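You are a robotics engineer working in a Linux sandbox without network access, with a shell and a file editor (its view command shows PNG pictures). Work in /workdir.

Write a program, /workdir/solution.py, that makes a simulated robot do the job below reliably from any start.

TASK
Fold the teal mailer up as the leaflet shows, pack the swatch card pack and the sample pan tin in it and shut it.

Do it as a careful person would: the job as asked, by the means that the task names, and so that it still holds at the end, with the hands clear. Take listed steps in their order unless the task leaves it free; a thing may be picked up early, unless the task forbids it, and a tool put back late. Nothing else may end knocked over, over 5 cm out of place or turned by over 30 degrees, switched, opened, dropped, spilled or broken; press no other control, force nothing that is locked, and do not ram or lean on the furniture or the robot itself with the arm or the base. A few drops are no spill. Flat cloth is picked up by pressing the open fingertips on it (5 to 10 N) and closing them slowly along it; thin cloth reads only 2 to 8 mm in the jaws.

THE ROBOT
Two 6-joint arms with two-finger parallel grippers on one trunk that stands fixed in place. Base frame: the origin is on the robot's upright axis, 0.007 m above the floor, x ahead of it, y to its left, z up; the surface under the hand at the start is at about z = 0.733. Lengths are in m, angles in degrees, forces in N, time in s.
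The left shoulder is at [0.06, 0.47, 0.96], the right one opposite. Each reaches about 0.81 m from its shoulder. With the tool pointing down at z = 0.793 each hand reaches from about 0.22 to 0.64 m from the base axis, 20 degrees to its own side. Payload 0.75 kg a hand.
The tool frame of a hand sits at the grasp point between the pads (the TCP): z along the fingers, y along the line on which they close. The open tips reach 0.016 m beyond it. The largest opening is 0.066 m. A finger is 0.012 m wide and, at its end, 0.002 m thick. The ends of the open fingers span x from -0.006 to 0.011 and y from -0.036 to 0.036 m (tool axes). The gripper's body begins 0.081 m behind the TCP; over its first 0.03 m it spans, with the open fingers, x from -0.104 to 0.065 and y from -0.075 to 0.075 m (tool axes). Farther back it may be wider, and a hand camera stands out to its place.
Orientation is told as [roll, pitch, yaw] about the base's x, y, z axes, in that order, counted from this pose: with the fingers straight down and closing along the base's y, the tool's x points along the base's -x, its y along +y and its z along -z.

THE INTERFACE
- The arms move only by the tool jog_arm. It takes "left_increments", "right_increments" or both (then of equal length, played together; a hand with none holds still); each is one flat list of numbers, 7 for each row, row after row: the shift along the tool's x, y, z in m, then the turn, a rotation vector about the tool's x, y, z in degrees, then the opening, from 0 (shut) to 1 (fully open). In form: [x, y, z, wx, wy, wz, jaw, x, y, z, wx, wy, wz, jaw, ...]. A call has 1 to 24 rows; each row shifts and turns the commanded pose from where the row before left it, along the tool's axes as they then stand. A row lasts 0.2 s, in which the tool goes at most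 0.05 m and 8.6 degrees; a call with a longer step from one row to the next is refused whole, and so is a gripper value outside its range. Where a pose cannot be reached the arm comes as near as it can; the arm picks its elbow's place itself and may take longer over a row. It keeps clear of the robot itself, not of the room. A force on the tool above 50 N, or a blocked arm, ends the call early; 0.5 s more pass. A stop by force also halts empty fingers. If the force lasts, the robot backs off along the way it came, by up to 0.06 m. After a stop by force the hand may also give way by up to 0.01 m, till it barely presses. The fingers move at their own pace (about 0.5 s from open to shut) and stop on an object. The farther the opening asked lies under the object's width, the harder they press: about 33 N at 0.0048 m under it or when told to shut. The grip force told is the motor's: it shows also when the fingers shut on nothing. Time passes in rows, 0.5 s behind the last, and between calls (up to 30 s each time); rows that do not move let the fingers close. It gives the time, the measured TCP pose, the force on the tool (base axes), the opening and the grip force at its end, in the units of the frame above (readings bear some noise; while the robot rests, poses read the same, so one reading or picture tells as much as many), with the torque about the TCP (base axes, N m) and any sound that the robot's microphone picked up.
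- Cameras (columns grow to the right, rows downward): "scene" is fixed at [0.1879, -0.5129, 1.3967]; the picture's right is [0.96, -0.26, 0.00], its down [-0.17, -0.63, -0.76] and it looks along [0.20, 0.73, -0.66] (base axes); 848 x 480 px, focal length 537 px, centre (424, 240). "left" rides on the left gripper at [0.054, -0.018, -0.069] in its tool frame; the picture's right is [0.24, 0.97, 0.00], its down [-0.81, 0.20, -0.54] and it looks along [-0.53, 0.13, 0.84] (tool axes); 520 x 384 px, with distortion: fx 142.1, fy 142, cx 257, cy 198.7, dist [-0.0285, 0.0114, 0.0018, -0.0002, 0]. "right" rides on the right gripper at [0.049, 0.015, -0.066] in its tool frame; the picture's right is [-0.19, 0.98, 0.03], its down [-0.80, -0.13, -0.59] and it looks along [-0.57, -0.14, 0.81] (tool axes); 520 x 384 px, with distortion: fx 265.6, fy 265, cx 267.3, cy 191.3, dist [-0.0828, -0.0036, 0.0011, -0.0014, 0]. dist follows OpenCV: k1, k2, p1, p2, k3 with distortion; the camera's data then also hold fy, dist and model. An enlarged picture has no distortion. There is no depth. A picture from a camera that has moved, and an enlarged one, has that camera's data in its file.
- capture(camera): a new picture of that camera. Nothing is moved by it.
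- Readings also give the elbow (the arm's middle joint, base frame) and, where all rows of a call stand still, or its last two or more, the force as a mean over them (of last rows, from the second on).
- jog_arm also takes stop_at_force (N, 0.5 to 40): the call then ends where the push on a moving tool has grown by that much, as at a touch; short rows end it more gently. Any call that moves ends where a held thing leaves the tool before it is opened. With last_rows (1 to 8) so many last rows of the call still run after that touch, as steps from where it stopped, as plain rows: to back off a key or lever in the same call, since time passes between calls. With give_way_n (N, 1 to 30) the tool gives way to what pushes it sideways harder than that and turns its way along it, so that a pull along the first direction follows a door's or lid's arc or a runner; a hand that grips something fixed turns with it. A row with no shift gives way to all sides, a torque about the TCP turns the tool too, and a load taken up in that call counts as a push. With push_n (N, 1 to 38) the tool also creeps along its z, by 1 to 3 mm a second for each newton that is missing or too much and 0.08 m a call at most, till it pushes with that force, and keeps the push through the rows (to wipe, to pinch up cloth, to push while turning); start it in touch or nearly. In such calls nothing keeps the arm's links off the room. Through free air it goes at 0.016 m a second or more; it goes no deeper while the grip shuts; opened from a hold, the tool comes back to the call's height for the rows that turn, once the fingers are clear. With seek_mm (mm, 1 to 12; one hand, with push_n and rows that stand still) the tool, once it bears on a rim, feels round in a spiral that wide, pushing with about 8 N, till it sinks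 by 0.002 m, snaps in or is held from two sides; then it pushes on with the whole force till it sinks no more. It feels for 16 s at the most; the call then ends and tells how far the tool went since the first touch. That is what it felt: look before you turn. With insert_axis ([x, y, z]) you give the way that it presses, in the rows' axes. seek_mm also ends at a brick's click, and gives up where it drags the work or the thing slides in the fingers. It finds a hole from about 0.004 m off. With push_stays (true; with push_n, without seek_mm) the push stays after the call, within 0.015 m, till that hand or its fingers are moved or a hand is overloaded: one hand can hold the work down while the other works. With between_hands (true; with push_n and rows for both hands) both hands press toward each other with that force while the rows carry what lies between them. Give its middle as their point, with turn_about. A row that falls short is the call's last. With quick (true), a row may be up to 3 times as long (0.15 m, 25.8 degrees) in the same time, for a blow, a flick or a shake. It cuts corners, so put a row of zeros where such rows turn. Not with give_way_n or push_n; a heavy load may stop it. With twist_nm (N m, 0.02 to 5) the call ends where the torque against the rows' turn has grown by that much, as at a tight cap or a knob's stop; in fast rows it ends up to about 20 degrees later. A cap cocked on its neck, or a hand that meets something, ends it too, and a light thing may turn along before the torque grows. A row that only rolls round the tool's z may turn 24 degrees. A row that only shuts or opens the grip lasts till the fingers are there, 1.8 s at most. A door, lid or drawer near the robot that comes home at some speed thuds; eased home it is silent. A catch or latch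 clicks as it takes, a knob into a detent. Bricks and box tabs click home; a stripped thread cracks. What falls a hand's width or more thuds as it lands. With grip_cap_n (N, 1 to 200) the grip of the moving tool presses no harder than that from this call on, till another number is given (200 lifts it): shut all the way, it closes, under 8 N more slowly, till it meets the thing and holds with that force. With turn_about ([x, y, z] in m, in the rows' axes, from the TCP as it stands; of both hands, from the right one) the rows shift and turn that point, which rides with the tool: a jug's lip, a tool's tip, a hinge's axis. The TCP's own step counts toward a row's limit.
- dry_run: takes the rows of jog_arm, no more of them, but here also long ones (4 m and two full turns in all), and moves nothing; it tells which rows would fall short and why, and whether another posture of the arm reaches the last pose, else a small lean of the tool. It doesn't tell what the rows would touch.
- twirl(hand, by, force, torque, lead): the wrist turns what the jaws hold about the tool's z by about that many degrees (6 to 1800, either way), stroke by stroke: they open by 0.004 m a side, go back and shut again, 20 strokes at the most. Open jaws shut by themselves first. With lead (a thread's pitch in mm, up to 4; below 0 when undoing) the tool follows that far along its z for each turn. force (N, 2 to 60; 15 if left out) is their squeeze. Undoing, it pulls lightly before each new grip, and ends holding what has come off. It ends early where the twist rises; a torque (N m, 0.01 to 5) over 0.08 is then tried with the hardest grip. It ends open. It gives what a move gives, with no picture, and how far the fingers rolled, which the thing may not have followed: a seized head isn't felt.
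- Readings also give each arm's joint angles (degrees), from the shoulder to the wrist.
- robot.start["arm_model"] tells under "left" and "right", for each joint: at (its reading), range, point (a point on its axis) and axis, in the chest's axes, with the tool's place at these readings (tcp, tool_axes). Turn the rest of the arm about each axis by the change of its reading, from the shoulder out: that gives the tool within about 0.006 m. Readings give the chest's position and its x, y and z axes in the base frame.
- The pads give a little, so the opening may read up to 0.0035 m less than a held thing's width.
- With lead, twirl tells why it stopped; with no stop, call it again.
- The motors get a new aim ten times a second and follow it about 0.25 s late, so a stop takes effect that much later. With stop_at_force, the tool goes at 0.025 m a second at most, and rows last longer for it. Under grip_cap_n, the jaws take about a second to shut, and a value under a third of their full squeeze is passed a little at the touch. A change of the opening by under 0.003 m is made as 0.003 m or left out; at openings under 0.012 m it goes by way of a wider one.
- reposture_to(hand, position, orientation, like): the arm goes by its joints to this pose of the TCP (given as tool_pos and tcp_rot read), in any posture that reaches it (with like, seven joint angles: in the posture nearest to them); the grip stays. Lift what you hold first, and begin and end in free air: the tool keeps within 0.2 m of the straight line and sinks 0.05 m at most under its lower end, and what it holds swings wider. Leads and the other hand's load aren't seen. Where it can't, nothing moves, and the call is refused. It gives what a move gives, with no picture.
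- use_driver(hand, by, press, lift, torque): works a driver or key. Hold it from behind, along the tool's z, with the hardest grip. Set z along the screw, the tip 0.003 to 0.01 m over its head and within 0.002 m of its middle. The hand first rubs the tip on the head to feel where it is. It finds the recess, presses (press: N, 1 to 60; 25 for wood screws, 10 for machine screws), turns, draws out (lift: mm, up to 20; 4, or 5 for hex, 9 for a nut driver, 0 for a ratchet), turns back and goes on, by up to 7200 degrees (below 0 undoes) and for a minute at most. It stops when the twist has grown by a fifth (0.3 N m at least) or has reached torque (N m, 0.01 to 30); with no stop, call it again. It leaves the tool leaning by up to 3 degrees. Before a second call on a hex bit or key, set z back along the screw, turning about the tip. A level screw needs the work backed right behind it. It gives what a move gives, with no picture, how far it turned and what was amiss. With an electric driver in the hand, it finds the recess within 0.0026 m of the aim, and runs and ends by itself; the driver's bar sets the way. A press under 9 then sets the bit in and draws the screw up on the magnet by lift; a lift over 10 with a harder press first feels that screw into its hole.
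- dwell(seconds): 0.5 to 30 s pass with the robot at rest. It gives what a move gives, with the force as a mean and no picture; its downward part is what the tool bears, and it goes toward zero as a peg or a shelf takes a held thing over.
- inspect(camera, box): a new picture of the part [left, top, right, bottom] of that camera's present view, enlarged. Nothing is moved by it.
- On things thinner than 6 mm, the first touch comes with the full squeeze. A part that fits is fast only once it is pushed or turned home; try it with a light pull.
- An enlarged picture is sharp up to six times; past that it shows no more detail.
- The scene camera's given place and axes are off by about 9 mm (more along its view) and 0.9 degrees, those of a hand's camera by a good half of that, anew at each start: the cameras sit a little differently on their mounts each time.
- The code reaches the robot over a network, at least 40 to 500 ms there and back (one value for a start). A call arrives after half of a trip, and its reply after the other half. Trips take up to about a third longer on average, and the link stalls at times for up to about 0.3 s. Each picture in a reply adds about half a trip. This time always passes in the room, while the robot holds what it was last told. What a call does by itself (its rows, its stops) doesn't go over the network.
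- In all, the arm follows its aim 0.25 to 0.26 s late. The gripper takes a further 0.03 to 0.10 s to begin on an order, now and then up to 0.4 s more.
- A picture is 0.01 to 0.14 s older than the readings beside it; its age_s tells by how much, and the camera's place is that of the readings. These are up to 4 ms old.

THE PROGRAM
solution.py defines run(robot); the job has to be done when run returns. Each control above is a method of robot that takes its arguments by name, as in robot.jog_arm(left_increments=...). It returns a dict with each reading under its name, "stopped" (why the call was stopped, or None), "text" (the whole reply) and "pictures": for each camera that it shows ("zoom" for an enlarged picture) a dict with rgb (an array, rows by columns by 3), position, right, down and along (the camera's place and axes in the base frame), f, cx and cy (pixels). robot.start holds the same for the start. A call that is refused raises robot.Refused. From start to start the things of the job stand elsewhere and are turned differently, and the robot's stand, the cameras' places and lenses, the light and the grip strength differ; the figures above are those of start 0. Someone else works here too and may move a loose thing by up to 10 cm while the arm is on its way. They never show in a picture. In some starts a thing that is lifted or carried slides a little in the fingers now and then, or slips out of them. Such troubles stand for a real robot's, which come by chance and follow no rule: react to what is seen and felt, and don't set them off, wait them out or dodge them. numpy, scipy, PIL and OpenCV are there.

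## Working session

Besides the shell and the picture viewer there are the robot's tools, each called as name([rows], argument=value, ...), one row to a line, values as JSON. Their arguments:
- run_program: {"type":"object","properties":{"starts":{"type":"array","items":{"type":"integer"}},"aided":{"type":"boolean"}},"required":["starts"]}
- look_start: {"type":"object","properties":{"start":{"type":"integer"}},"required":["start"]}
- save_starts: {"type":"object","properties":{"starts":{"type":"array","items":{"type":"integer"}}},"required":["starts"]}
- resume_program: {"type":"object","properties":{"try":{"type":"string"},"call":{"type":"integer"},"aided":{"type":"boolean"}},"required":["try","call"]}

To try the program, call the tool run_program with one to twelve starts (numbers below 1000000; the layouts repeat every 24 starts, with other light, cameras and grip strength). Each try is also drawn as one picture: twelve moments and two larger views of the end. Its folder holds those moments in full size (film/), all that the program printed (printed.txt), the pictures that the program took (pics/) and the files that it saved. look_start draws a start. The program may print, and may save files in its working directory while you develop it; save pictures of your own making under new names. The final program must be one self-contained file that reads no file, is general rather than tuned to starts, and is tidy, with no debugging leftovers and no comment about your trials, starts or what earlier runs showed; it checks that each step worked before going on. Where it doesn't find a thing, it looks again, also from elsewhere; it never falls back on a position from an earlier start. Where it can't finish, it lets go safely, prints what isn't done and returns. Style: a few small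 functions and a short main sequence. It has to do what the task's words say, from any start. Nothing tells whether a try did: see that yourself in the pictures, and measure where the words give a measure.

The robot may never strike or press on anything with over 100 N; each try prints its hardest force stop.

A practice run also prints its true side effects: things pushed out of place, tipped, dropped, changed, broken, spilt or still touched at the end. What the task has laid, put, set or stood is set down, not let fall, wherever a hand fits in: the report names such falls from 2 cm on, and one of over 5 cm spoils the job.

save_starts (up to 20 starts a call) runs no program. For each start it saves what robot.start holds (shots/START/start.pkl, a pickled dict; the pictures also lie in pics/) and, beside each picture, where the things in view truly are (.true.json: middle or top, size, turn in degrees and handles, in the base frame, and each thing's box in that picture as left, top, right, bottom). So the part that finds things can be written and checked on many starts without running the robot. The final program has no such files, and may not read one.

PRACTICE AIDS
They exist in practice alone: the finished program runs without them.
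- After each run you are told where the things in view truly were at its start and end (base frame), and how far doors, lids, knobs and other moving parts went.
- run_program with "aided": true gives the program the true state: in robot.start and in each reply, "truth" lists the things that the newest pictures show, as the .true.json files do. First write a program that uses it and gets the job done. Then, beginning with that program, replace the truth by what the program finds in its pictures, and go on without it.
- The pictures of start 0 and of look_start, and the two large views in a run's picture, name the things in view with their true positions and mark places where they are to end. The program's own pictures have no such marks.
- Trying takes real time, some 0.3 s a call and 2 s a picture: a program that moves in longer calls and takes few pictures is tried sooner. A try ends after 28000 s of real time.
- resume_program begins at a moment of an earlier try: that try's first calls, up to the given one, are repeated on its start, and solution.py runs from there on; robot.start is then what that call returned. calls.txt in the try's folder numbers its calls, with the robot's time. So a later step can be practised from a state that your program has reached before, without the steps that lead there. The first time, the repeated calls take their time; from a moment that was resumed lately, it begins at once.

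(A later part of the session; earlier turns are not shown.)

```bash
cd /workdir && cat src/a_geom.py src/b_model.py
```

```text
import re
from collections import namedtuple
from contextlib import contextmanager
from itertools import product, takewhile

import cv2
import numpy as np
from scipy.optimize import least_squares
from scipy.spatial.transform import Rotation

# ---------------------------------------------------------------- geometry (mm and degrees throughout)

X, Y, Z = np.eye(3)
DOWN = np.diag([-1.0, 1.0, -1.0])
inv, norm = np.linalg.inv, np.linalg.norm


def unit(v):
    return np.asarray(v, float) / max(norm(v), 1e-12)


def cos(deg):
    return np.cos(np.radians(deg))


def sin(deg):
    return np.sin(np.radians(deg))


def atan2(y, x):
    return np.degrees(np.arctan2(y, x))


def wrap(deg, period=360):
    return (deg + period / 2) % period - period / 2


def rot(vector):
    """Rotation matrix of a rotation vector."""
    return cv2.Rodrigues(np.radians(np.asarray(vector, float)))[0]


def rotvec(R):
    return np.degrees(Rotation.from_matrix(R).as_rotvec())


def pose(p=(0, 0, 0), R=None):
    T = np.eye(4)
    T[:3, 3] = p
    if R is not None:
        T[:3, :3] = R
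    return T


def nudge(six):
    """Pose of a shift and a rotation vector."""
    return pose(six[:3], rot(six[3:6]))


def laid(x, y, yaw, z):
    """Pose of a thing that lies on the table."""
    return pose([x, y, z], rot(yaw * Z))


def place_of(T):
    return np.array([*T[:2, 3], atan2(T[1, 0], T[0, 0])])


def carry(T, points):
    return np.asarray(points, float) @ T[:3, :3].T + T[:3, 3]


def blend(A, B, s):
    return pose(A[:3, 3] + s * (B[:3, 3] - A[:3, 3]), A[:3, :3] @ rot(s * rotvec(A[:3, :3].T @ B[:3, :3])))


# ---------------------------------------------------------------- the arms' kinematics

UPPER_ARM, FOREARM, WRIST_TO_TCP = np.array([59.55, 0, 300]), 300.0, 199.7
FLANGE = np.array([[0, 0, 1.0], [0, 1, 0], [-1, 0, 0]])


def shoulder(side):
    """side is +1 for the right arm and -1 for the left one."""
    return np.array([60.0, -470.0 * side, 960.0])


def forward(side, q):
    R = rot(side * q[0] * Z) @ rot(q[1] * Y)
    elbow = shoulder(side) + R @ UPPER_ARM
    R = R @ rot((q[2] - 90) * Y)
    wrist = elbow + R[:, 0] * FOREARM
    R = R @ rot(side * q[3] * X) @ rot(q[4] * Y) @ rot(side * q[5] * X)
    return pose(wrist + R[:, 0] * WRIST_TO_TCP, R @ FLANGE)


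def inverse(side, T):
    d = T[:3, 3] - T[:3, 2] * WRIST_TO_TCP - shoulder(side)
    upper = norm(UPPER_ARM)
    span = min(norm(d), upper + FOREARM - 1e-3)
    at_shoulder, at_wrist = (np.degrees(np.arccos((a * a + span * span - b * b) / (2 * a * span)))
                             for a, b in ((upper, FOREARM), (FOREARM, upper)))
    heading, rise = atan2(d[1], d[0]), atan2(d[2], norm(d[:2]))
    lean, dip = 90 - rise - at_shoulder - atan2(UPPER_ARM[0], UPPER_ARM[2]), at_wrist - rise
    R = (rot(heading * Z) @ rot(dip * Y)).T @ T[:3, :3] @ FLANGE.T
    return np.array([side * heading, lean, dip + 90 - lean, side * atan2(R[1, 0], -R[2, 0]),
                     atan2(norm(R[1:, 0]), R[0, 0]), side * atan2(R[0, 1], R[0, 2])])


def read_pose(reply, name):
    R = Rotation.from_euler("xyz", reply[name + "_tcp_rot"], degrees=True).as_matrix()
    return pose(1000 * np.array(reply[name + "_tool_pos"]), R @ DOWN)


# ---------------------------------------------------------------- the mailer: x to its right, y to its lid, z up

CARD = 3.0


def build_panels():
    """name -> (parent, a point of the crease, the way out from it, outline), all on the flat blank."""
    def both(half):
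        return half + [(-x, y) for x, y in half[::-1]]

    ear = [(80, 54.8), (124, 54.8), (127, 58), (127, 92), (102, 106.5), (80, 107.8)]
    wing = [(72, 113), (80, 114), (90, 118.5), (100, 127), (110, 138.5), (120.5, 153.5), (120.5, 185.5), (72, 202.7)]
    tuck = [(67.3, 209.3), (67.3, 242), (65.8, 249.7), (61.4, 256.1), (55, 260.5), (47.3, 262)]
    panels = {
        "base": (None, (0, 0), (0, 0), both([(83.3, -51.5), (83.3, 51.5)])),
        "front": ("base", (0, -51.5), (0, -1), both([(4, -99), (9, -103), (11, -109.3), (80, -109.3), (80, -51.5)])),
        "back": ("base", (0, 51.5), (0, 1), both([(80, 51.5), (80, 109.4)])),
        "lid": ("back", (0, 109.4), (0, 1), both([(72, 109.4), (72, 209.3)])),
        "tuck": ("lid", (0, 209.3), (0, 1), both(tuck)),
    }
    for s in (1, -1):
        for name, parent, x, outline in (
                ("front ear", "front", 80, [(x, -y) for x, y in ear[::-1]]),
                ("back ear", "back", 80, ear),
                ("wing", "lid", 72, wing),
                ("outer", "base", 83.3, [(83.3, -52.8), (141.3, -52.8), (141.3, 52.8), (83.3, 52.8)]),
                ("top", ("outer", s), 141.3, [(141.3, -48.7), (148.1, -48.5), (148.1, 48.5), (141.3, 48.7)]),
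                ("inner", ("top", s), 148.1, [(148.1, -48.5), (203, -45.7), (203, 45.7), (148.1, 48.5)])):
            panels[name, s] = (parent, (s * x, 0), (s, 0), [(s * u, v) for u, v in outline[::s]])
    return {name: (parent, np.array([*at, CARD / 2]), np.array([*out, 0.0]), np.array(outline, float))
            for name, (parent, at, out, outline) in panels.items()}


PANELS = build_panels()


def panel_poses(angles):
    """Where each panel of the flat blank is carried to in the mailer's frame, for these crease angles."""
    poses = {}
    for name, (parent, at, out, _) in PANELS.items():
        R = rot(angles.get(name, 0) * np.array([out[1], -out[0], 0]))
        poses[name] = poses[parent] @ pose(at - R @ at, R) if parent else np.eye(4)
    return poses


def inside(outline, points):
    x, y = points[..., :1], points[..., 1:2]
    (x0, y0), (x1, y1) = outline.T, np.roll(outline, -1, 0).T
    return (((y0 > y) != (y1 > y)) & (x < x0 + (y - y0) * (x1 - x0) / (y1 - y0 + 1e-12))).sum(-1) % 2 == 1


def on_blank(points):
    return np.any([inside(outline, points) for *_, outline in PANELS.values()], 0)


def rim_samples(outline, pitch):
    """Points along an anticlockwise outline, with their outward normals."""
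    points, normals = [], []
    for a, b in zip(outline, np.roll(outline, -1, 0)):
        count = int(norm(b - a) / pitch)
        for k in range(count):
            points.append([*(a + (b - a) * (k + 0.5) / count), 0])
            normals.append(unit([b[1] - a[1], a[0] - b[0], 0]))
    return np.array(points), np.array(normals)


def blank_rim():
    points, normals = map(np.vstack, zip(*(rim_samples(outline, 5) for *_, outline in PANELS.values())))
    free = ~on_blank(points + 6 * normals) & ~((abs(points[:, 0]) > 200) & (abs(points[:, 1]) < 14))
    return points[free] + CARD * Z, normals[free]


RIM, RIM_NORMALS = blank_rim()


def draw_blank():
    """The flat blank in cells of a quarter mm: 0 beside it, else the number of the panel."""
    cells = np.zeros((2200, 2200), np.uint8)
    for k, (*_, outline) in enumerate(PANELS.values()):
        cv2.fillPoly(cells, [np.int32(4 * outline[:, ::-1] + 1100.5)], k + 1)
    return cells


BLANK = draw_blank()


def panel_at(points):
    i, j = np.clip(4 * points.T[:2] + 1100.5, 0, 2199).astype(int)
    return BLANK[i, j].T


EDGE_PANELS, EDGE_POINTS, EDGE_NORMALS = map(np.array, zip(*(
    (k, point + z * Z, normal) for z in (0, CARD) for k, (*_, outline) in enumerate(PANELS.values())
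    for point, normal in zip(*rim_samples(outline, 5)))))


def fold(poses, panels, points):
    """Carries points of the flat blank along with their panels."""
    return np.einsum("nij,nj->ni", poses[panels, :3, :3], points) + poses[panels, :3, 3]


def stack(frame, angles):
    return frame @ np.array(list(panel_poses(angles).values()))


def cloud(frame, angles, inset=0):
    """Points along the edges of all panels."""
    return fold(stack(frame, angles), EDGE_PANELS[::5], (EDGE_POINTS - inset * EDGE_NORMALS)[::5])


def cast(poses, rays):
    """How far along rays from the origin the mailer is first met, and whether it is teal there."""
    depth, teal = np.full(len(rays), np.inf), np.zeros(len(rays), bool)
    for k, back in enumerate(inv(poses)):
        eye, way = back[:3, 3], rays @ back[:3, :3].T
        enter, leave = np.sort((np.array([[0], [CARD]]) - eye[2]) / (way[:, 2] + 1e-9), 0)
        t = np.array([enter, np.clip(1.01, enter, leave), leave])
        met = panel_at(eye + t[..., None] * way)
        t = np.where((met == k + 1) & (t > 0), t, np.inf).min(0)
        teal, depth = np.where(t < depth, met[0] > 0, teal), np.minimum(t, depth)
    return depth, teal


def visible_edges(poses):
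    """Where teal is seen to end from the origin: the panels, the points on the flat blank, and the ways along and out."""
    at = fold(poses, EDGE_PANELS, EDGE_POINTS)
    along = fold(poses, EDGE_PANELS, EDGE_POINTS + np.cross(Z, EDGE_NORMALS)) - at
    out = np.cross(at, along)
    out /= norm(out, axis=1, keepdims=True)
    depth, teal = (v.reshape(4, -1) for v in cast(poses, np.vstack([at + d * out for d in (-2, -0.3, 0.3, 2)])))
    seen = (depth[1:3].min(0) > 0.985) & (teal[0] == teal[1]) & (teal[1] != teal[2]) & (teal[2] == teal[3])
    return EDGE_PANELS[seen], EDGE_POINTS[seen], along[seen], np.where(teal[:1].T, out, -out)[seen]
```

```bash
cd /workdir && cat src/d_robot.py src/e_moves.py
```

```text
# ---------------------------------------------------------------- moving the arms

OPEN = 66.0
SAG = 3.3 * Z  # of an arm that was told to stay where it is
ERROR_SPREAD = np.array([1.5, 1, 1, 3, 2, 3, 2, 2, 2, 0.4, 0.4, 0.4, 5, 5, 5, 1, 1, 1])


def lead(q, way):
    """How far the soft joints must be commanded beyond q against their weight and friction."""
    fore = FOREARM * sin(q[1] + q[2]) + 70 * sin(q[1] + q[2] + q[4])
    reach = fore + UPPER_ARM[0] * cos(q[1]) + UPPER_ARM[2] * sin(q[1])
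    friction = np.array([0.15, 0.57 + 0.00124 * reach, 0.47, 0.14, 0.23, 0.14])
    return friction * way - [0, 0.0027 * reach - 0.62, 0.0008 * fore, 0, 0.2, 0]


class Trouble(Exception):
    """A step can't be done."""


class Arm:
    """One arm: what it was told, where it should be, and how its readings differ from the truth."""

    def __init__(self, name, side, start):
        self.name, self.side = name, side
        self.error = np.zeros(18)  # joint offsets, the foot's pose, the camera's pose
        self.way = np.zeros(6)  # which way each joint last turned
        self.jaw = 1000 * start[name + "_gripper_width"]
        self.read(start)
        self.aim = self.reading
        self.lens = View(start["pictures"][name])
        self.mount = inv(self.reading) @ self.lens.told
        self.command = pose(self.reading[:3, 3] + SAG, DOWN)

    def read(self, reply):
        self.reading = read_pose(reply, self.name)
        self.force = np.array(reply.get(self.name + "_mean force", reply[self.name + "_force"]))
        self.width = 1000 * reply[self.name + "_gripper_width"]

    def foot(self, error):
        return pose(shoulder(self.side)) @ nudge(error[6:12]) @ pose(-shoulder(self.side))

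    def true_pose(self, reading, error):
        return self.foot(error) @ forward(self.side, inverse(self.side, reading) + error[:6])

    def camera_pose(self, view, error):
        return self.true_pose(view.reading, error) @ inv(view.reading) @ view.told @ nudge(error[12:])

    def now(self):
        return self.true_pose(self.reading, self.error)

    def joints(self, T):
        return inverse(self.side, inv(self.foot(self.error)) @ T) - self.error[:6]

    def row(self, T, jaw):
        """The row that takes the tool to the true pose T, leading each joint by its friction."""
        q = self.joints(T)
        self.way = np.clip(self.way + (q - self.joints(self.aim)) / 0.1, -1, 1)
        step = inv(self.command) @ forward(self.side, q + lead(q, self.way))
        step = blend(np.eye(4), step, 1 / max(1, norm(step[:3, 3]) / 49, norm(rotvec(step[:3, :3])) / 8.5))
        self.command, self.aim, self.jaw = self.command @ step, T, jaw
        return [float(v) for v in (*step[:3, 3] / 1000, *rotvec(step[:3, :3]), np.clip(jaw / OPEN, 0, 1))]

    def restart(self):
        self.command, self.aim, self.way = pose(SAG) @ self.reading, self.now(), np.zeros(6)

    def trim(self, gain):
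        """Takes up a part of what the hand, in free air, is off its aim."""
        now = self.now()
        turn = rot(gain * rotvec(now[:3, :3] @ self.aim[:3, :3].T))
        self.command = pose((self.command + gain * (now - self.aim))[:3, 3], turn @ self.command[:3, :3])


class Rig:
    """Both arms and the cameras."""

    def __init__(self, robot):
        self.robot = robot
        self.arms = {1: Arm("right", 1, robot.start), -1: Arm("left", -1, robot.start)}
        self.scene_error = np.zeros(6)

    def play(self, paths, **options):
        """Runs side -> [(pose, jaw), ...], one entry a row."""
        count, first = max(map(len, paths.values())), 0
        while first < count:
            rows = {self.arms[s].name + "_increments":
                    [v for k in range(first, min(count, first + 24)) for v in self.arms[s].row(*path[min(k, len(path) - 1)])]
                    for s, path in paths.items()}
            self.reply = self.robot.jog_arm(**rows, **options)
            for arm in self.arms.values():
                arm.read(self.reply)
            stop = self.reply["stopped"] or "out of reach" in self.reply["text"] and "a pose was out of reach"
            if stop:
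                paths = {s: paths.get(s, [(arm.aim, arm.jaw)]) for s, arm in self.arms.items()}
                for arm in self.arms.values():
                    arm.restart()
                if "left the tool" not in stop:
                    raise Trouble(stop)
            first += int(re.search(r"row (\d+)", stop)[1]) if stop else 24

    def move(self, goals, jaws=None, step=18.0, turn=5.0, **options):
        """Takes hands through side -> pose or list of poses, in step with each other."""
        jaws = jaws or {}
        goals = {**{s: self.arms[s].aim for s in jaws}, **goals}
        routes = {s: [self.arms[s].aim, *np.reshape(g, (-1, 4, 4))] for s, g in goals.items()}
        paths = {s: [] for s in routes}
        for k in range(1, max(map(len, routes.values()))):
            legs = {s: (r[min(k - 1, len(r) - 1)], r[min(k, len(r) - 1)]) for s, r in routes.items()}
            count = 1 + int(max(max(norm((B - A)[:3, 3]) / step, norm(rotvec(A[:3, :3].T @ B[:3, :3])) / turn)
                                for A, B in legs.values()))
            for s, (A, B) in legs.items():
                paths[s] += [(blend(A, B, (i + 1) / count), jaws.get(s, self.arms[s].jaw)) for i in range(count)]
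        return self.play(paths, **options)

    def travel(self, side, goal, jaw, via=None):
        """Takes a hand through free air by its joints, so that it can turn far without meeting their ends.

        It does most of its rolling at the pose via."""
        arm = self.arms[side]
        stops = [arm.joints(arm.aim), arm.joints(goal)]
        if via is not None:
            middle = arm.joints(via)
            stops[1:1] = [np.r_[middle[:5], np.clip(q[5] + (q[3] - middle[3]) * cos((q[4] + middle[4]) / 2), -165, 165)] for q in stops]
        steps = np.vstack([np.linspace(a, b, 2 + int(abs(b - a).max() / 4))[1:] for a, b in zip(stops, stops[1:])])
        self.move({side: [arm.true_pose(forward(side, q), arm.error) for q in steps] + [goal] * 2}, {side: jaw}, step=25, turn=6.5)
        arm.trim(0.6)

    def settle(self, side, goal, within=1.3):
        """Goes to a pose in free air, and comes at it anew while the soft joints fall short of it."""
        arm = self.arms[side]
        self.move({side: [goal] * 2})
        for gain in (0.8, 0.6, 0.5, 0.4):
            if norm((arm.now() - goal)[:3, 3]) < within:
                break
            arm.trim(gain)
            short = arm.true_pose(forward(side, arm.joints(goal) - np.copysign(0.25, arm.way)), arm.error)
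            self.move({side: [short, short, blend(short, goal, 0.5), goal, goal]})

    def touch(self, side, goal, depth=0.0):
        """Lowers the hand to goal and up to 12 mm on, till it sinks no more; leaves it aimed depth mm under that touch."""
        arm = self.arms[side]
        self.move({side: goal}, step=4)
        for _ in range(6):
            before = arm.now()[2, 3]
            self.move({side: pose(-2 * Z) @ arm.aim})
            if before - arm.now()[2, 3] < 0.4 and (arm.now() - arm.aim)[2, 3] > 3 and arm.force[2] > 6:
                break
        touched = arm.now()
        self.move({side: pose((touched[2, 3] - depth - arm.aim[2, 3]) * Z) @ arm.aim})
        return touched

    def withdraw(self, side):
        """Lets go of what a hand pinches, draws it back and parks it."""
        arm = self.arms[side]
        self.move({side: [arm.now()] * 3}, {side: min(arm.width + 20, OPEN) if arm.width > 1 else 0}, grip_cap_n=200)
        if arm.aim[2, 3] < 930:
            self.move({side: pose(40 * Z) @ arm.aim @ pose(-60 * Z)}, step=10)
        self.travel(side, parked(side), OPEN)

    def look(self, side, points=()):
        """A picture from a hand's camera, enlarged to these points if any are given."""
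        arm = self.arms[side]
        uv, seen = arm.lens.pixels(carry(inv(arm.now() @ arm.mount @ nudge(arm.error[12:])), np.reshape(points, (-1, 3))))
        if not seen.any():
            view = arm.lens = View(self.robot.capture(camera=arm.name)["pictures"][arm.name])
        else:
            box = [int(v) for v in (*np.maximum(uv[seen].min(0) - 12, 0), *np.minimum(uv[seen].max(0) + 12, arm.lens.size))]
            view = View(self.robot.inspect(camera=arm.name, box=box)["pictures"]["zoom"])
        view.side, view.reading = side, arm.reading
        view.pose = arm.camera_pose(view, arm.error)
        return view

    def look_from_scene(self):
        view = View(self.robot.capture(camera="scene")["pictures"]["scene"])
        view.side, view.pose = 0, view.told @ nudge(self.scene_error)
        return view

    def overview(self, table, sides, offset):
        """Pictures of the whole table from the scene camera and from raised hands, offset mm farther apart."""
        for s in sides:
            self.travel(s, parked(s), OPEN)
        views = [self.look_from_scene()]
        for pitch in (-20, 2, 25):
            self.move({s: [pose([330, -s * (230 + offset), table + 300], rot(pitch * Y) @ DOWN)] * 3 for s in sides}, step=25)
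            views += [self.look(s) for s in sides]
        self.move({s: parked(s) for s in sides}, step=25)
        return views

    def calibrate(self, sightings, blank):
        """Fits the errors of arms and cameras to [(view, pose of the blank in it, covariance)]; gives the blank's pose."""
        floor = np.diag([0.4, 0.4, 0.4, 0.1, 0.1, 0.1]) ** 2
        weights = [np.linalg.cholesky(inv(cov + floor * abs(view.side))).T for view, _, cov in sightings]
        spread = np.r_[100, 100, 15, 20, 9, 9, 15, 0.9, 0.9, 0.9, ERROR_SPREAD, ERROR_SPREAD]

        def unpack(v):
            return blank @ nudge([*v[:3], 0, 0, v[3]]), v[4:10], {1: v[10:28], -1: v[28:]}

        def misfit(v):
            placed, scene_error, errors = unpack(v)
            parts = [v / spread]
            for (view, seen, _), weight in zip(sightings, weights):
                s = view.side
                camera = self.arms[s].camera_pose(view, errors[s]) if s else view.told @ nudge(scene_error)
                off = seen @ inv(placed) @ camera
                parts.append(weight @ np.r_[off[:3, 3], rotvec(off[:3, :3])])
            return np.concatenate(parts)

        first = np.r_[np.zeros(4), self.scene_error, self.arms[1].error, self.arms[-1].error]
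        result = least_squares(misfit, first, x_scale=spread, loss="soft_l1", f_scale=3, max_nfev=15)
        placed, self.scene_error, errors = unpack(result.x)
        for s, arm in self.arms.items():
            q = arm.joints(arm.aim)
            arm.error = errors[s]
            arm.aim = arm.true_pose(forward(s, q), arm.error)
        return placed


def tool(z, y):
    """Orientation with the fingers along z, closing along y as nearly as may be."""
    x = unit(np.cross(y, z))
    return np.c_[x, np.cross(unit(z), x), unit(z)]


HAND = np.array([[(-20, -56, -36), (18, 56, -18)], [(-27, -59, -74), (27, 59, -36)], [(-20, -75, -105), (20, 75, -74)],
                 [(20, -30, -100), (63, 30, -73)], [(-116, -25, -139), (20, 25, -90)], [(-35, -35, -220), (35, 35, -135)]])  # boxes
HAND_POINTS = np.array([point for low, high in HAND for point in product(*np.linspace(low, high, 3).T)])


def slack(side, T):
    """How far (mm or degrees) an open hand at this pose is from the ends of the joints, the arm's foot and the platform."""
    q, points = inverse(side, T), carry(T, HAND_POINTS)
    return min(67 - q[1], q[2] - 22, 170 - max(abs(q[2:])), q[4] - 10, 122 - q[4],
               norm((points - shoulder(side))[:, :2], axis=1).min() - 95, (points[:, ::2] - [177, 837]).max(1).min())


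def parked(side):
    return pose([300, -400 * side, 1010], DOWN)


def in_reach(side, T):
    """The pose, drawn toward the hand's parking place as far as its arm needs."""
    way = (parked(side) - T)[:3, 3] * [1, 1, 0]
    return max((pose(u * way) @ T for u in np.arange(0, 0.8, 0.03)), key=lambda T: min(slack(side, T), 2))


def survey(rig):
    """Finds the flat blank and calibrates both arms and the cameras on it."""
    def sight(view, doubt):
        fit = fit_blank(view, blank, doubt)
        return [(view, *fit)] if fit else []

    views = [View(picture) for picture in rig.robot.start["pictures"].values()]
    for offset in (0, 80, None):
        blank = search_mailer(views, {}, product(range(260, 570, 40), range(-320, 330, 40), range(0, 360, 15)), 742)
        sightings = []
        for s in (1, -1):
            rig.travel(-s, parked(-s), OPEN)
            middle = carry(blank, [0, 40, 0])
            spot = np.array([np.clip(middle[0], 340, 420), -s * max(-s * middle[1], -30), middle[2]])
            for dx, dy, height, roll, pitch, yaw in ((0, 60, 190, 0, 0, 0), (30, 40, 120, 40, 0, 0), (0, 0, 100, 15, -25, 40),
                                                     (-30, 0, 90, 35, 0, 90), (40, 80, 110, -10, 15, 130), (50, 20, 100, 10, 20, 50)):
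                R = rot(s * roll * X) @ rot(pitch * Y) @ rot(s * yaw * Z) @ DOWN
                rig.travel(s, in_reach(s, pose(spot + [dx, -s * dy, 0] - height * R[:, 2], R)), OPEN)
                sightings += sight(rig.look(s), 10)
            rig.travel(s, parked(s), OPEN)
            blank = rig.calibrate(sightings, blank)
        if all(sum(view.side == s for view, *_ in sightings) > 3 for s in (1, -1)):
            return rig.calibrate(sightings + sight(rig.look_from_scene(), 3), blank)
        if offset is None:
            raise Trouble("the flat mailer wasn't found")
        views = rig.overview(742, (1, -1), offset)


# ---------------------------------------------------------------- hand poses at the mailer

MIRROR = np.diag([-1.0, 1, 1, 1])


def lean(tilt, azimuth=0, roll=0):
    """A right hand that leans from upright toward an azimuth of the mailer; at roll 0 it closes along its lean."""
    return rot(azimuth * Z) @ rot(tilt * Y) @ rot(roll * Z) @ tool(-Z, -X)


def tip(point, R, finger=0.0):
    """Tool pose that puts the fingertip which lies at this y of the tool on a point."""
    return pose(point, R) @ pose([-2.6, -finger, -16])


def sweep(first, last, step=8):
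    return np.linspace(first, last, 2 + int(abs(last - first) / step))


ASIDE = tip([240, -10, 110], lean(10))


class Job:
    """The robot and what is known of the mailer. Poses are given for the right hand and mirrored for the left."""

    def __init__(self, rig, frame):
        self.rig, self.frame = rig, frame
        self.angles = {name: 0.0 for name in PANELS}
        self.play = {"base": 0, "lid": 4}  # by how many degrees each crease may shift unbidden
        self.items = []
        self.origin = None  # where a hand took the thing that it carries
        self.holder, self.way_out = 0, []  # the side of the hand that holds the mailer, and its way off it

    def world(self, s, poses):
        poses = np.reshape(poses, (-1, 4, 4))
        return self.frame @ (poses if s > 0 else MIRROR @ poses @ np.diag([1, -1, 1, 1]))

    def local(self, s, T):
        T = inv(self.frame) @ T
        return T if s > 0 else MIRROR @ T @ np.diag([1, -1, 1, 1])

    def go(self, s, poses, jaw=None, **options):
        return self.rig.move({s: self.world(s, poses)}, None if jaw is None else {s: jaw}, **options)

    def follow(self, s, keys, step):
        """Goes through (pose, jaw) pairs, opening or closing the jaws along the way."""
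        arm = self.rig.arms[s]
        route, path = [(arm.aim, arm.jaw)] + [(self.world(s, T)[0], jaw) for T, jaw in keys], []
        for (A, a), (B, b) in zip(route, route[1:]):
            count = 1 + int(max(norm((B - A)[:3, 3]), abs(b - a), 1.5 * norm(rotvec(A[:3, :3].T @ B[:3, :3]))) / step)
            path += [(blend(A, B, u), a + u * (b - a)) for u in np.arange(1, count + 1) / count]
        self.rig.play({s: path})

    def travel(self, s, T, jaw):
        """Goes to a pose in free air, round by the hand's own side."""
        step = inv(self.hand(s)) @ T
        if norm(step[:3, 3]) < 60 and norm(rotvec(step[:3, :3])) < 20:
            return self.go(s, T, jaw)
        self.rig.travel(s, self.world(s, T)[0], jaw, self.world(s, ASIDE)[0])

    def settle(self, s, T):
        self.rig.settle(s, self.world(s, T)[0])

    def hand(self, s):
        return self.local(s, self.rig.arms[s].now())

    def shift(self, s, *offsets, **options):
        """Moves the hand through offsets from where it is aimed."""
        here = self.local(s, self.rig.arms[s].aim)
        return self.go(s, [pose(offset) @ here for offset in offsets], **options)

    def grip(self, s, jaw, **options):
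        self.rig.move({s: [self.rig.arms[s].aim] * 3}, {s: jaw}, **options)
        return self.rig.arms[s].width

    def press(self, s, T, depth, jaw=0, above=50):
        """Comes down on a pose and presses depth mm beyond the touch. Gives how far above the pose it touched."""
        self.travel(s, pose(above * Z) @ T, jaw)
        self.settle(s, pose(7 * Z) @ T)
        return (self.local(s, self.rig.touch(s, self.world(s, T)[0], depth)) - T)[2, 3]

    def locate(self, view, changed=()):
        """Takes the mailer's place and angles from a picture, and tells whether they fit it."""
        doubts = {**self.play, **{name: 5 * self.play.get(name, 4) for name in changed}}
        frame, angles, share = fit_mailer(view, self.frame, self.angles, {name: by for name, by in doubts.items() if by})
        if share > 0.72:
            self.frame, self.angles = frame, angles
        return share > 0.72

    def seek(self, views, reach):
        """Takes the mailer's rough place from pictures, up to reach mm from where it was."""
        shifts = range(-reach, reach + 1, 30)
        guesses = place_of(self.frame) + list(product(shifts, shifts, range(-45, 46, 15)))
        self.frame = search_mailer(views, self.angles, guesses, self.frame[2, 3])

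    def look_round(self, sides=(1, -1), offset=0):
        """Seeks the mailer and the things to pack all over the table. Gives the pictures."""
        views = self.rig.overview(self.frame[2, 3], sides, offset)
        self.seek(views, 120)
        self.items = find_items(views, self.frame[2, 3])
        return views

    def look(self, s, changes=(), unsure=False):
        """Looks at the mailer from above a hand's side; changes are the angles expected of creases that were worked on."""
        arm = self.rig.arms[s]
        self.angles.update(changes)
        self.play = {**dict.fromkeys(changes, 4), **self.play}
        upmost = arm.mount[:3, :3] @ [0, -arm.lens.lens["cy"] / arm.lens.lens["f"], 1]
        for attempt, (eye, tilt) in enumerate((([190, -25, 280], 43), ([130, -35, 310], 30), ([240, -35, 260], 48))):
            if attempt:
                self.look_round([s], 40 * attempt)
            self.travel(s, pose(eye, lean(tilt) @ rot(max(18 - atan2(upmost[0], upmost[2]), 0) * Y)) @ pose([-52, 0, 68]), OPEN)
            if self.locate(self.rig.look(s, cloud(self.frame, self.angles)), PANELS if unsure or attempt > 1 else changes):
                return
        raise Trouble("the mailer isn't seen as it should be")

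    def wait(self, seconds):
        self.rig.robot.dwell(seconds=seconds)


def insist(job, step, *arguments, tries=3):
    """Does a step, and again while it tells that it hasn't worked."""
    if not any(step(job, *arguments) for _ in range(tries)):
        raise Trouble("the step '%s' didn't work" % step.__name__.replace("_", " "))


def lift_edge(job, s, flap, y):
    """Presses a fingertip against the cut edge of a flat side flap and carries the edge up round its crease."""
    def at(turn, beyond=0.0, dz=0.0, force=0.0):
        out = cos(turn) * X + sin(turn) * Z
        push = -force * (out + y / 250 * Y)
        give = push / 1.4 + swing * (swing @ push)
        return tip(hinge + (length + beyond) * out + give + dz * Z, lean(15), -OPEN / 2)

    _, crease, _, outline = PANELS[flap, 1]
    hinge, length = crease + y * Y, outline[:, 0].max() - crease[0]
    swing = np.cross(Z, hinge + length * X - job.local(s, pose(shoulder(s)))[:3, 3]) / 420  # the way the arm gives most
    if job.angles[flap, s] < 9:
        floor = job.press(s, at(0, 4), 2, OPEN)
        job.go(s, [at(0, 0, floor - 2), at(0, -1, floor - 1.5, 9)], step=2)
        job.go(s, at(0, -1, floor + 3, 9), step=0.3)
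        job.go(s, [at(turn, -1, 0, 9) for turn in sweep(10, 45)], step=3)
        job.wait(10)
        job.go(s, [at(40, 2), at(35, 15)], step=4)
        job.look(s, {(flap, s): 15})
    return job.angles[flap, s] >= 9
```

```bash
cd /workdir && cat src/f_walls.py src/g_sides.py src/h_lid.py
```

```text
# ---------------------------------------------------------------- the front and back walls

END = {"front": -1, "back": 1}


def ear_grip(wall, angle, ear, slant, flip):
    """The hand's pose with a wall's ear between its fingers, which slant in from the ear's top corner."""
    R = tool([-cos(slant), -END[wall] * sin(slant), 0], flip * Z)
    name = wall + " ear", 1
    return panel_poses({wall: angle, name: ear})[name] @ tip([98, END[wall] * 90, CARD / 2], R)


def start_wall(job, s, wall):
    """Lifts a wall's ear off the table, pinches it and raises the wall by it."""
    def grip(a, ear):
        return ear_grip(wall, a, ear, slant, 1)

    y, (slant, angle, ear) = END[wall] * 90, {"back": (22, 82, 22), "front": (8, 60, 56)}[wall]
    insist(job, lift_edge, s, wall + " ear", END[wall] * 76, tries=5)
    R = grip(0, 50)[:3, :3]
    job.travel(s, tip([137, y, 40], R, -20), 40)
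    job.settle(s, tip([137, y, 5], R, -20))
    job.follow(s, [(tip([80 + r * cos(a), y, CARD / 2 + r * sin(a)], R, -jaw / 2), jaw)
                   for a, r, jaw in ((4, 40, 40), (15, 36, 36), (25, 30, 30), (35, 24, 24), (45, 18, 20))], step=5)
    job.go(s, [grip(0, 50)] * 3, 0)
    job.go(s, [grip(a, np.interp(a, [10, angle], [50, ear])) for a in sweep(0, angle)], step=5, turn=3)
    job.wait(20)
    job.go(s, [grip(0.8 * angle, 15 + ear / 2), grip(0.57 * angle, 30)], step=5, turn=3)
    job.grip(s, 20)
    job.go(s, grip(0.57 * angle, 30) @ pose(-50 * Z))
    job.look(s, {wall: 0.53 * angle, (wall + " ear", s): 27})
    return job.angles[wall] > 20


def overbend_wall(job, s, wall, angle=155):
    """Cranks a raised wall over to an angle by its ear and holds it there, so that its crease takes a set."""
    def grip(a):
        return ear_grip(wall, a, np.interp(a, [now, max(105, now + 5), 130], [ear, -5, -22]), 37, -END[wall])

    now, ear = job.angles[wall], job.angles[wall + " ear", s]
    job.travel(s, grip(now) @ pose(-50 * Z), 24)
    job.settle(s, grip(now))
    job.grip(s, 0)
    job.go(s, [grip(a) for a in sweep(now, 120)], step=5, turn=3)
    job.go(s, [grip(a) for a in sweep(120, angle)], step=5, turn=3)
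    job.wait(30)
    job.go(s, grip(angle))
    job.go(s, [grip(a) for a in sweep(angle, 105)] + [ear_grip(wall, 90, -8, 37, -END[wall])], step=5, turn=3)
    job.grip(s, 24)
    job.go(s, ear_grip(wall, 90, -8, 37, -END[wall]) @ pose(-50 * Z))
    job.look(s, {wall: 85, (wall + " ear", s): -4, (wall + " ear", -s): -10})
    return job.angles[wall] > 76


# ---------------------------------------------------------------- the ears and the side walls

def fold_ear(job, s, wall, angle=145):
    """Sweeps an ear of an upright wall round to an angle with a fingertip, and holds it there."""
    def at(turn, gap=0.0, out=38):
        poses = panel_poses({wall: job.angles[wall], (wall + " ear", 1): turn})
        azimuth = 4 if e < 0 else np.interp(turn, [0, 100], [0, -22])
        return tip(carry(poses[wall + " ear", 1], [80 + out, e * 84, -gap]), lean(52, azimuth, 15 * e))

    e, now = END[wall], job.angles[wall + " ear", s]
    job.travel(s, at(now, 18, 70) @ pose(-20 * Z), 0)
    job.go(s, at(now, 18))
    job.go(s, [at(turn, 2) for turn in sweep(now, angle)], step=8)
    job.wait(25)
    job.go(s, [at(turn, 2) for turn in sweep(angle, 55)], step=8)
    job.go(s, at(55, 2) @ pose(-45 * Z))
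    job.look(s, {wall: 78, (wall + " ear", s): 85})
    return job.angles[wall + " ear", s] > 76


def stand_back_wall(job, s):
    """Pushes the back wall upright from behind."""
    def at(angle, gap=0.0):
        return tip(carry(panel_poses({"back": angle})["back"], [64, 100, -gap]), lean(62, 28, 214))

    job.travel(s, at(70, 22) @ pose(-75 * Z), 0)
    job.go(s, at(70, 22))
    job.go(s, [at(75), at(92), at(70, 22)], step=5)
    job.go(s, at(70, 22) @ pose(-75 * Z))
    job.look(s, {"back": 84})
    return job.angles["back"] > 78


def astride(x, z, tilt=0, jaw=0, y=0):
    """The hand over a side wall, leaning away from the lid, with its inner fingertip at x and z."""
    return tip([x, y, z], rot((30 - 0.6 * max(tilt, 0)) * X) @ lean(tilt), jaw / 2)


def raise_side(job, s):
    """Lifts a side flap and pushes it up with the back of a finger until its outer wall stands."""
    insist(job, lift_edge, s, "inner", -27, tries=5)
    job.travel(s, astride(214, 45, 47), 0)
    job.settle(s, astride(213, 5, 47))
    job.go(s, [astride(83.3 + r * cos(a), r * sin(a), 47) for a, r in zip(sweep(2.6, 108), np.linspace(111, 94, 15))], step=5)
    job.wait(20)
    job.go(s, [astride(110, 90, 47), astride(150, 65, 47), astride(200, 80, 47)], step=8)
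    job.look(s, {("outer", s): 50, ("inner", s): 20})
    return job.angles["outer", s] > 35


def crease_top(job, s):
    """Stands a raised outer wall up and folds the strip along its top over."""
    job.travel(s, astride(190, 60, 47), 0)
    job.settle(s, astride(150, 40, 47))
    job.go(s, [astride(83.3 + 70.6 * cos(a), CARD / 2 + 70.6 * sin(a), 47) for a in sweep(40, 92)], step=4)
    job.go(s, [astride(x, z, 47) for x, z in ((76, 70), (70, 67), (68, 60), (68, 53))], step=2)
    job.wait(20)
    job.go(s, [astride(x, z, 47) for x, z in ((72, 70), (100, 72), (145, 50))], step=5)


def roll_inner(job, s):
    """Holds the outer wall up with one finger and rolls the inner wall down with the other, till its tab meets the base."""
    def rolled(angle):
        x, z = 77.5 - 46 * cos(angle) - 1.5 * sin(angle), 61.5 - 46 * sin(angle) + 1.5 * cos(angle)
        tilt = np.interp(angle, [-55, -20, 0, 50], [58, 35, 25, 0])
        jaw = min((86 - x) / cos(tilt), OPEN)
        return astride(x, z, tilt, jaw, -tilt / 6), jaw

    first = rolled(-55)[0]
    job.follow(s, [(pose(offset) @ first, OPEN) for offset in ([62, 0, 0], [40, 0, -4], [20, 0, -1], [0, 0, 0])], step=5)
    job.follow(s, [rolled(angle) for angle in sweep(-55, 76)], step=3)
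    job.go(s, [astride(79, 17)] * 3, 0, step=2)


def latch_inner(job, s):
    """Pinches a rolled wall shut at its foot and draws its tab down into the slot."""
    for _ in range(4):
        job.go(s, astride(78, 11), 24, step=2)
        job.go(s, [astride(79, 11), astride(79, 11)])
        job.go(s, [astride(80, 11)] * 4, 0)
        if job.grip(s, 0) < 10.5:
            break
    job.grip(s, 0, grip_cap_n=6)
    height = job.hand(s)[2, 3]
    for _ in range(6):
        job.shift(s, -4 * Z, step=2)
        if "click" in job.rig.reply["text"] or job.hand(s)[2, 3] < height - 4:
            break
    job.go(s, astride(80, 11), step=4)
    job.grip(s, 30, grip_cap_n=200)
    job.shift(s, 70 * Z)
    job.look(s, {("outer", s): 90, ("top", s): 85, ("inner", s): 93, "back": 88})
    return job.angles["outer", s] > 80


def press_top(job, s):
    """Presses a rolled wall's tab right home."""
    job.travel(s, astride(77, 100), 0)
    job.settle(s, astride(77, 68))
    job.go(s, [astride(77, 50), astride(77, 50), astride(77, 80)], step=3)
    job.look(s, {("outer", s): 90, ("top", s): 92, ("inner", s): 88})
    return job.angles["outer", s] > 80


def roll_side(job, s):
    """Rolls a raised side flap over the ears and latches it."""
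    crease_top(job, s)
    roll_inner(job, s)
    if not (latch_inner(job, s) and press_top(job, s)):
        return False
    for name in ("outer", "top", "inner", "front ear", "back ear"):
        job.angles[name, s] = 90
        del job.play[name, s]
    job.play.update(front=1.5, back=1.5)
    return True


# ---------------------------------------------------------------- the lid

AJAR = 53  # the lid's angle at which the wings are in, and the tuck flap can still swing over the front wall


def behind_wing(lid, wing, gap, out=40, up=55):
    poses = panel_poses({"back": 89, "lid": lid, ("wing", 1): wing})
    return tip(carry(poses["wing", 1], [72 + out, 109.4 + up, -gap]), lean(74, np.interp(wing, [0, 150], [9, -15]), 6))


def fold_wing(job, s, angle=153):
    """Sweeps a wing of the upright lid forward with a fingertip."""
    lid, now = job.angles["lid"], job.angles["wing", s]
    job.travel(s, behind_wing(lid, now, 18, 75), 0)
    job.settle(s, behind_wing(lid, now, 18))
    job.go(s, [behind_wing(lid, turn, 2) for turn in sweep(now, angle)], step=8)
    job.wait(25)
    job.go(s, [behind_wing(lid, turn, 2) for turn in sweep(angle, 60)] + [behind_wing(lid, 60, 50)], step=8)
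    job.look(s, {("wing", s): 89})
    return job.angles["wing", s] > 72


def fold_tuck(job, angle=112):
    """Pinches the tuck flap from its side and bends it forward."""
    def grip(turn, down=0):
        poses = panel_poses({**job.angles, "tuck": turn})
        return pose(-down * Z) @ poses["tuck"] @ tip([42, 240, CARD / 2], tool([-cos(22), -sin(22), 0], -Z))

    now = job.angles["tuck"]
    job.travel(1, grip(now) @ pose(-55 * Z), 30)
    job.settle(1, grip(now))
    job.grip(1, 0)
    job.go(1, [grip(turn, 5) for turn in sweep(now, angle)], step=5, turn=3)
    job.wait(15)
    job.go(1, [grip(turn, 2) for turn in sweep(angle, 0.56 * angle)], step=5, turn=3)
    job.grip(1, 24)
    job.go(1, grip(0.56 * angle) @ pose(-60 * Z))
    job.look(1, {"lid": 3, "tuck": 0.56 * angle})
    return job.angles["tuck"] > 50


def on_tuck(lid, tuck, out, gap=2):
    poses = panel_poses({"back": 89.5, "lid": lid, "tuck": tuck})
    return tip(carry(poses["tuck"], [3, 209.3 + out, -gap]), lean(*(np.interp(lid, [0, 50], ends) for ends in ((30, 47), (-50, -80), (70, 95)))))


def on_lid(lid, gap=2, out=70):
    return tip(carry(panel_poses({"back": 89.5, "lid": lid})["lid"], [3, 109.4 + out, -gap]), lean(42, 20, -15))


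def tuck_in(job, s):
    """Bends the tuck flap in behind the front wall while the other hand lowers the lid, and then presses the lid home."""
    tuck = min(job.angles["tuck"], 70)
    job.go(-s, on_lid(AJAR, -1), step=3)
    job.travel(s, on_tuck(AJAR, tuck, 38, 40), 0)
    job.go(s, [on_tuck(AJAR - 2, turn, 38) for turn in sweep(tuck, 123)], step=4)
    for lid, out in ((57, 38), (62, 35), (68, 29), (73, 22)):
        job.rig.move({s: job.world(s, on_tuck(lid, 123, out)), -s: job.world(-s, on_lid(lid, -2))}, step=2)
    job.shift(s, [0, -30, 20], [90, -45, 60], step=6)
    job.look(s, {"lid": 71, "tuck": 90})
    if job.angles["tuck"] < 88:
        return False
    job.go(-s, [on_lid(turn, -3) for turn in sweep(73, 92)], step=3)
    job.wait(30)
    return True
```

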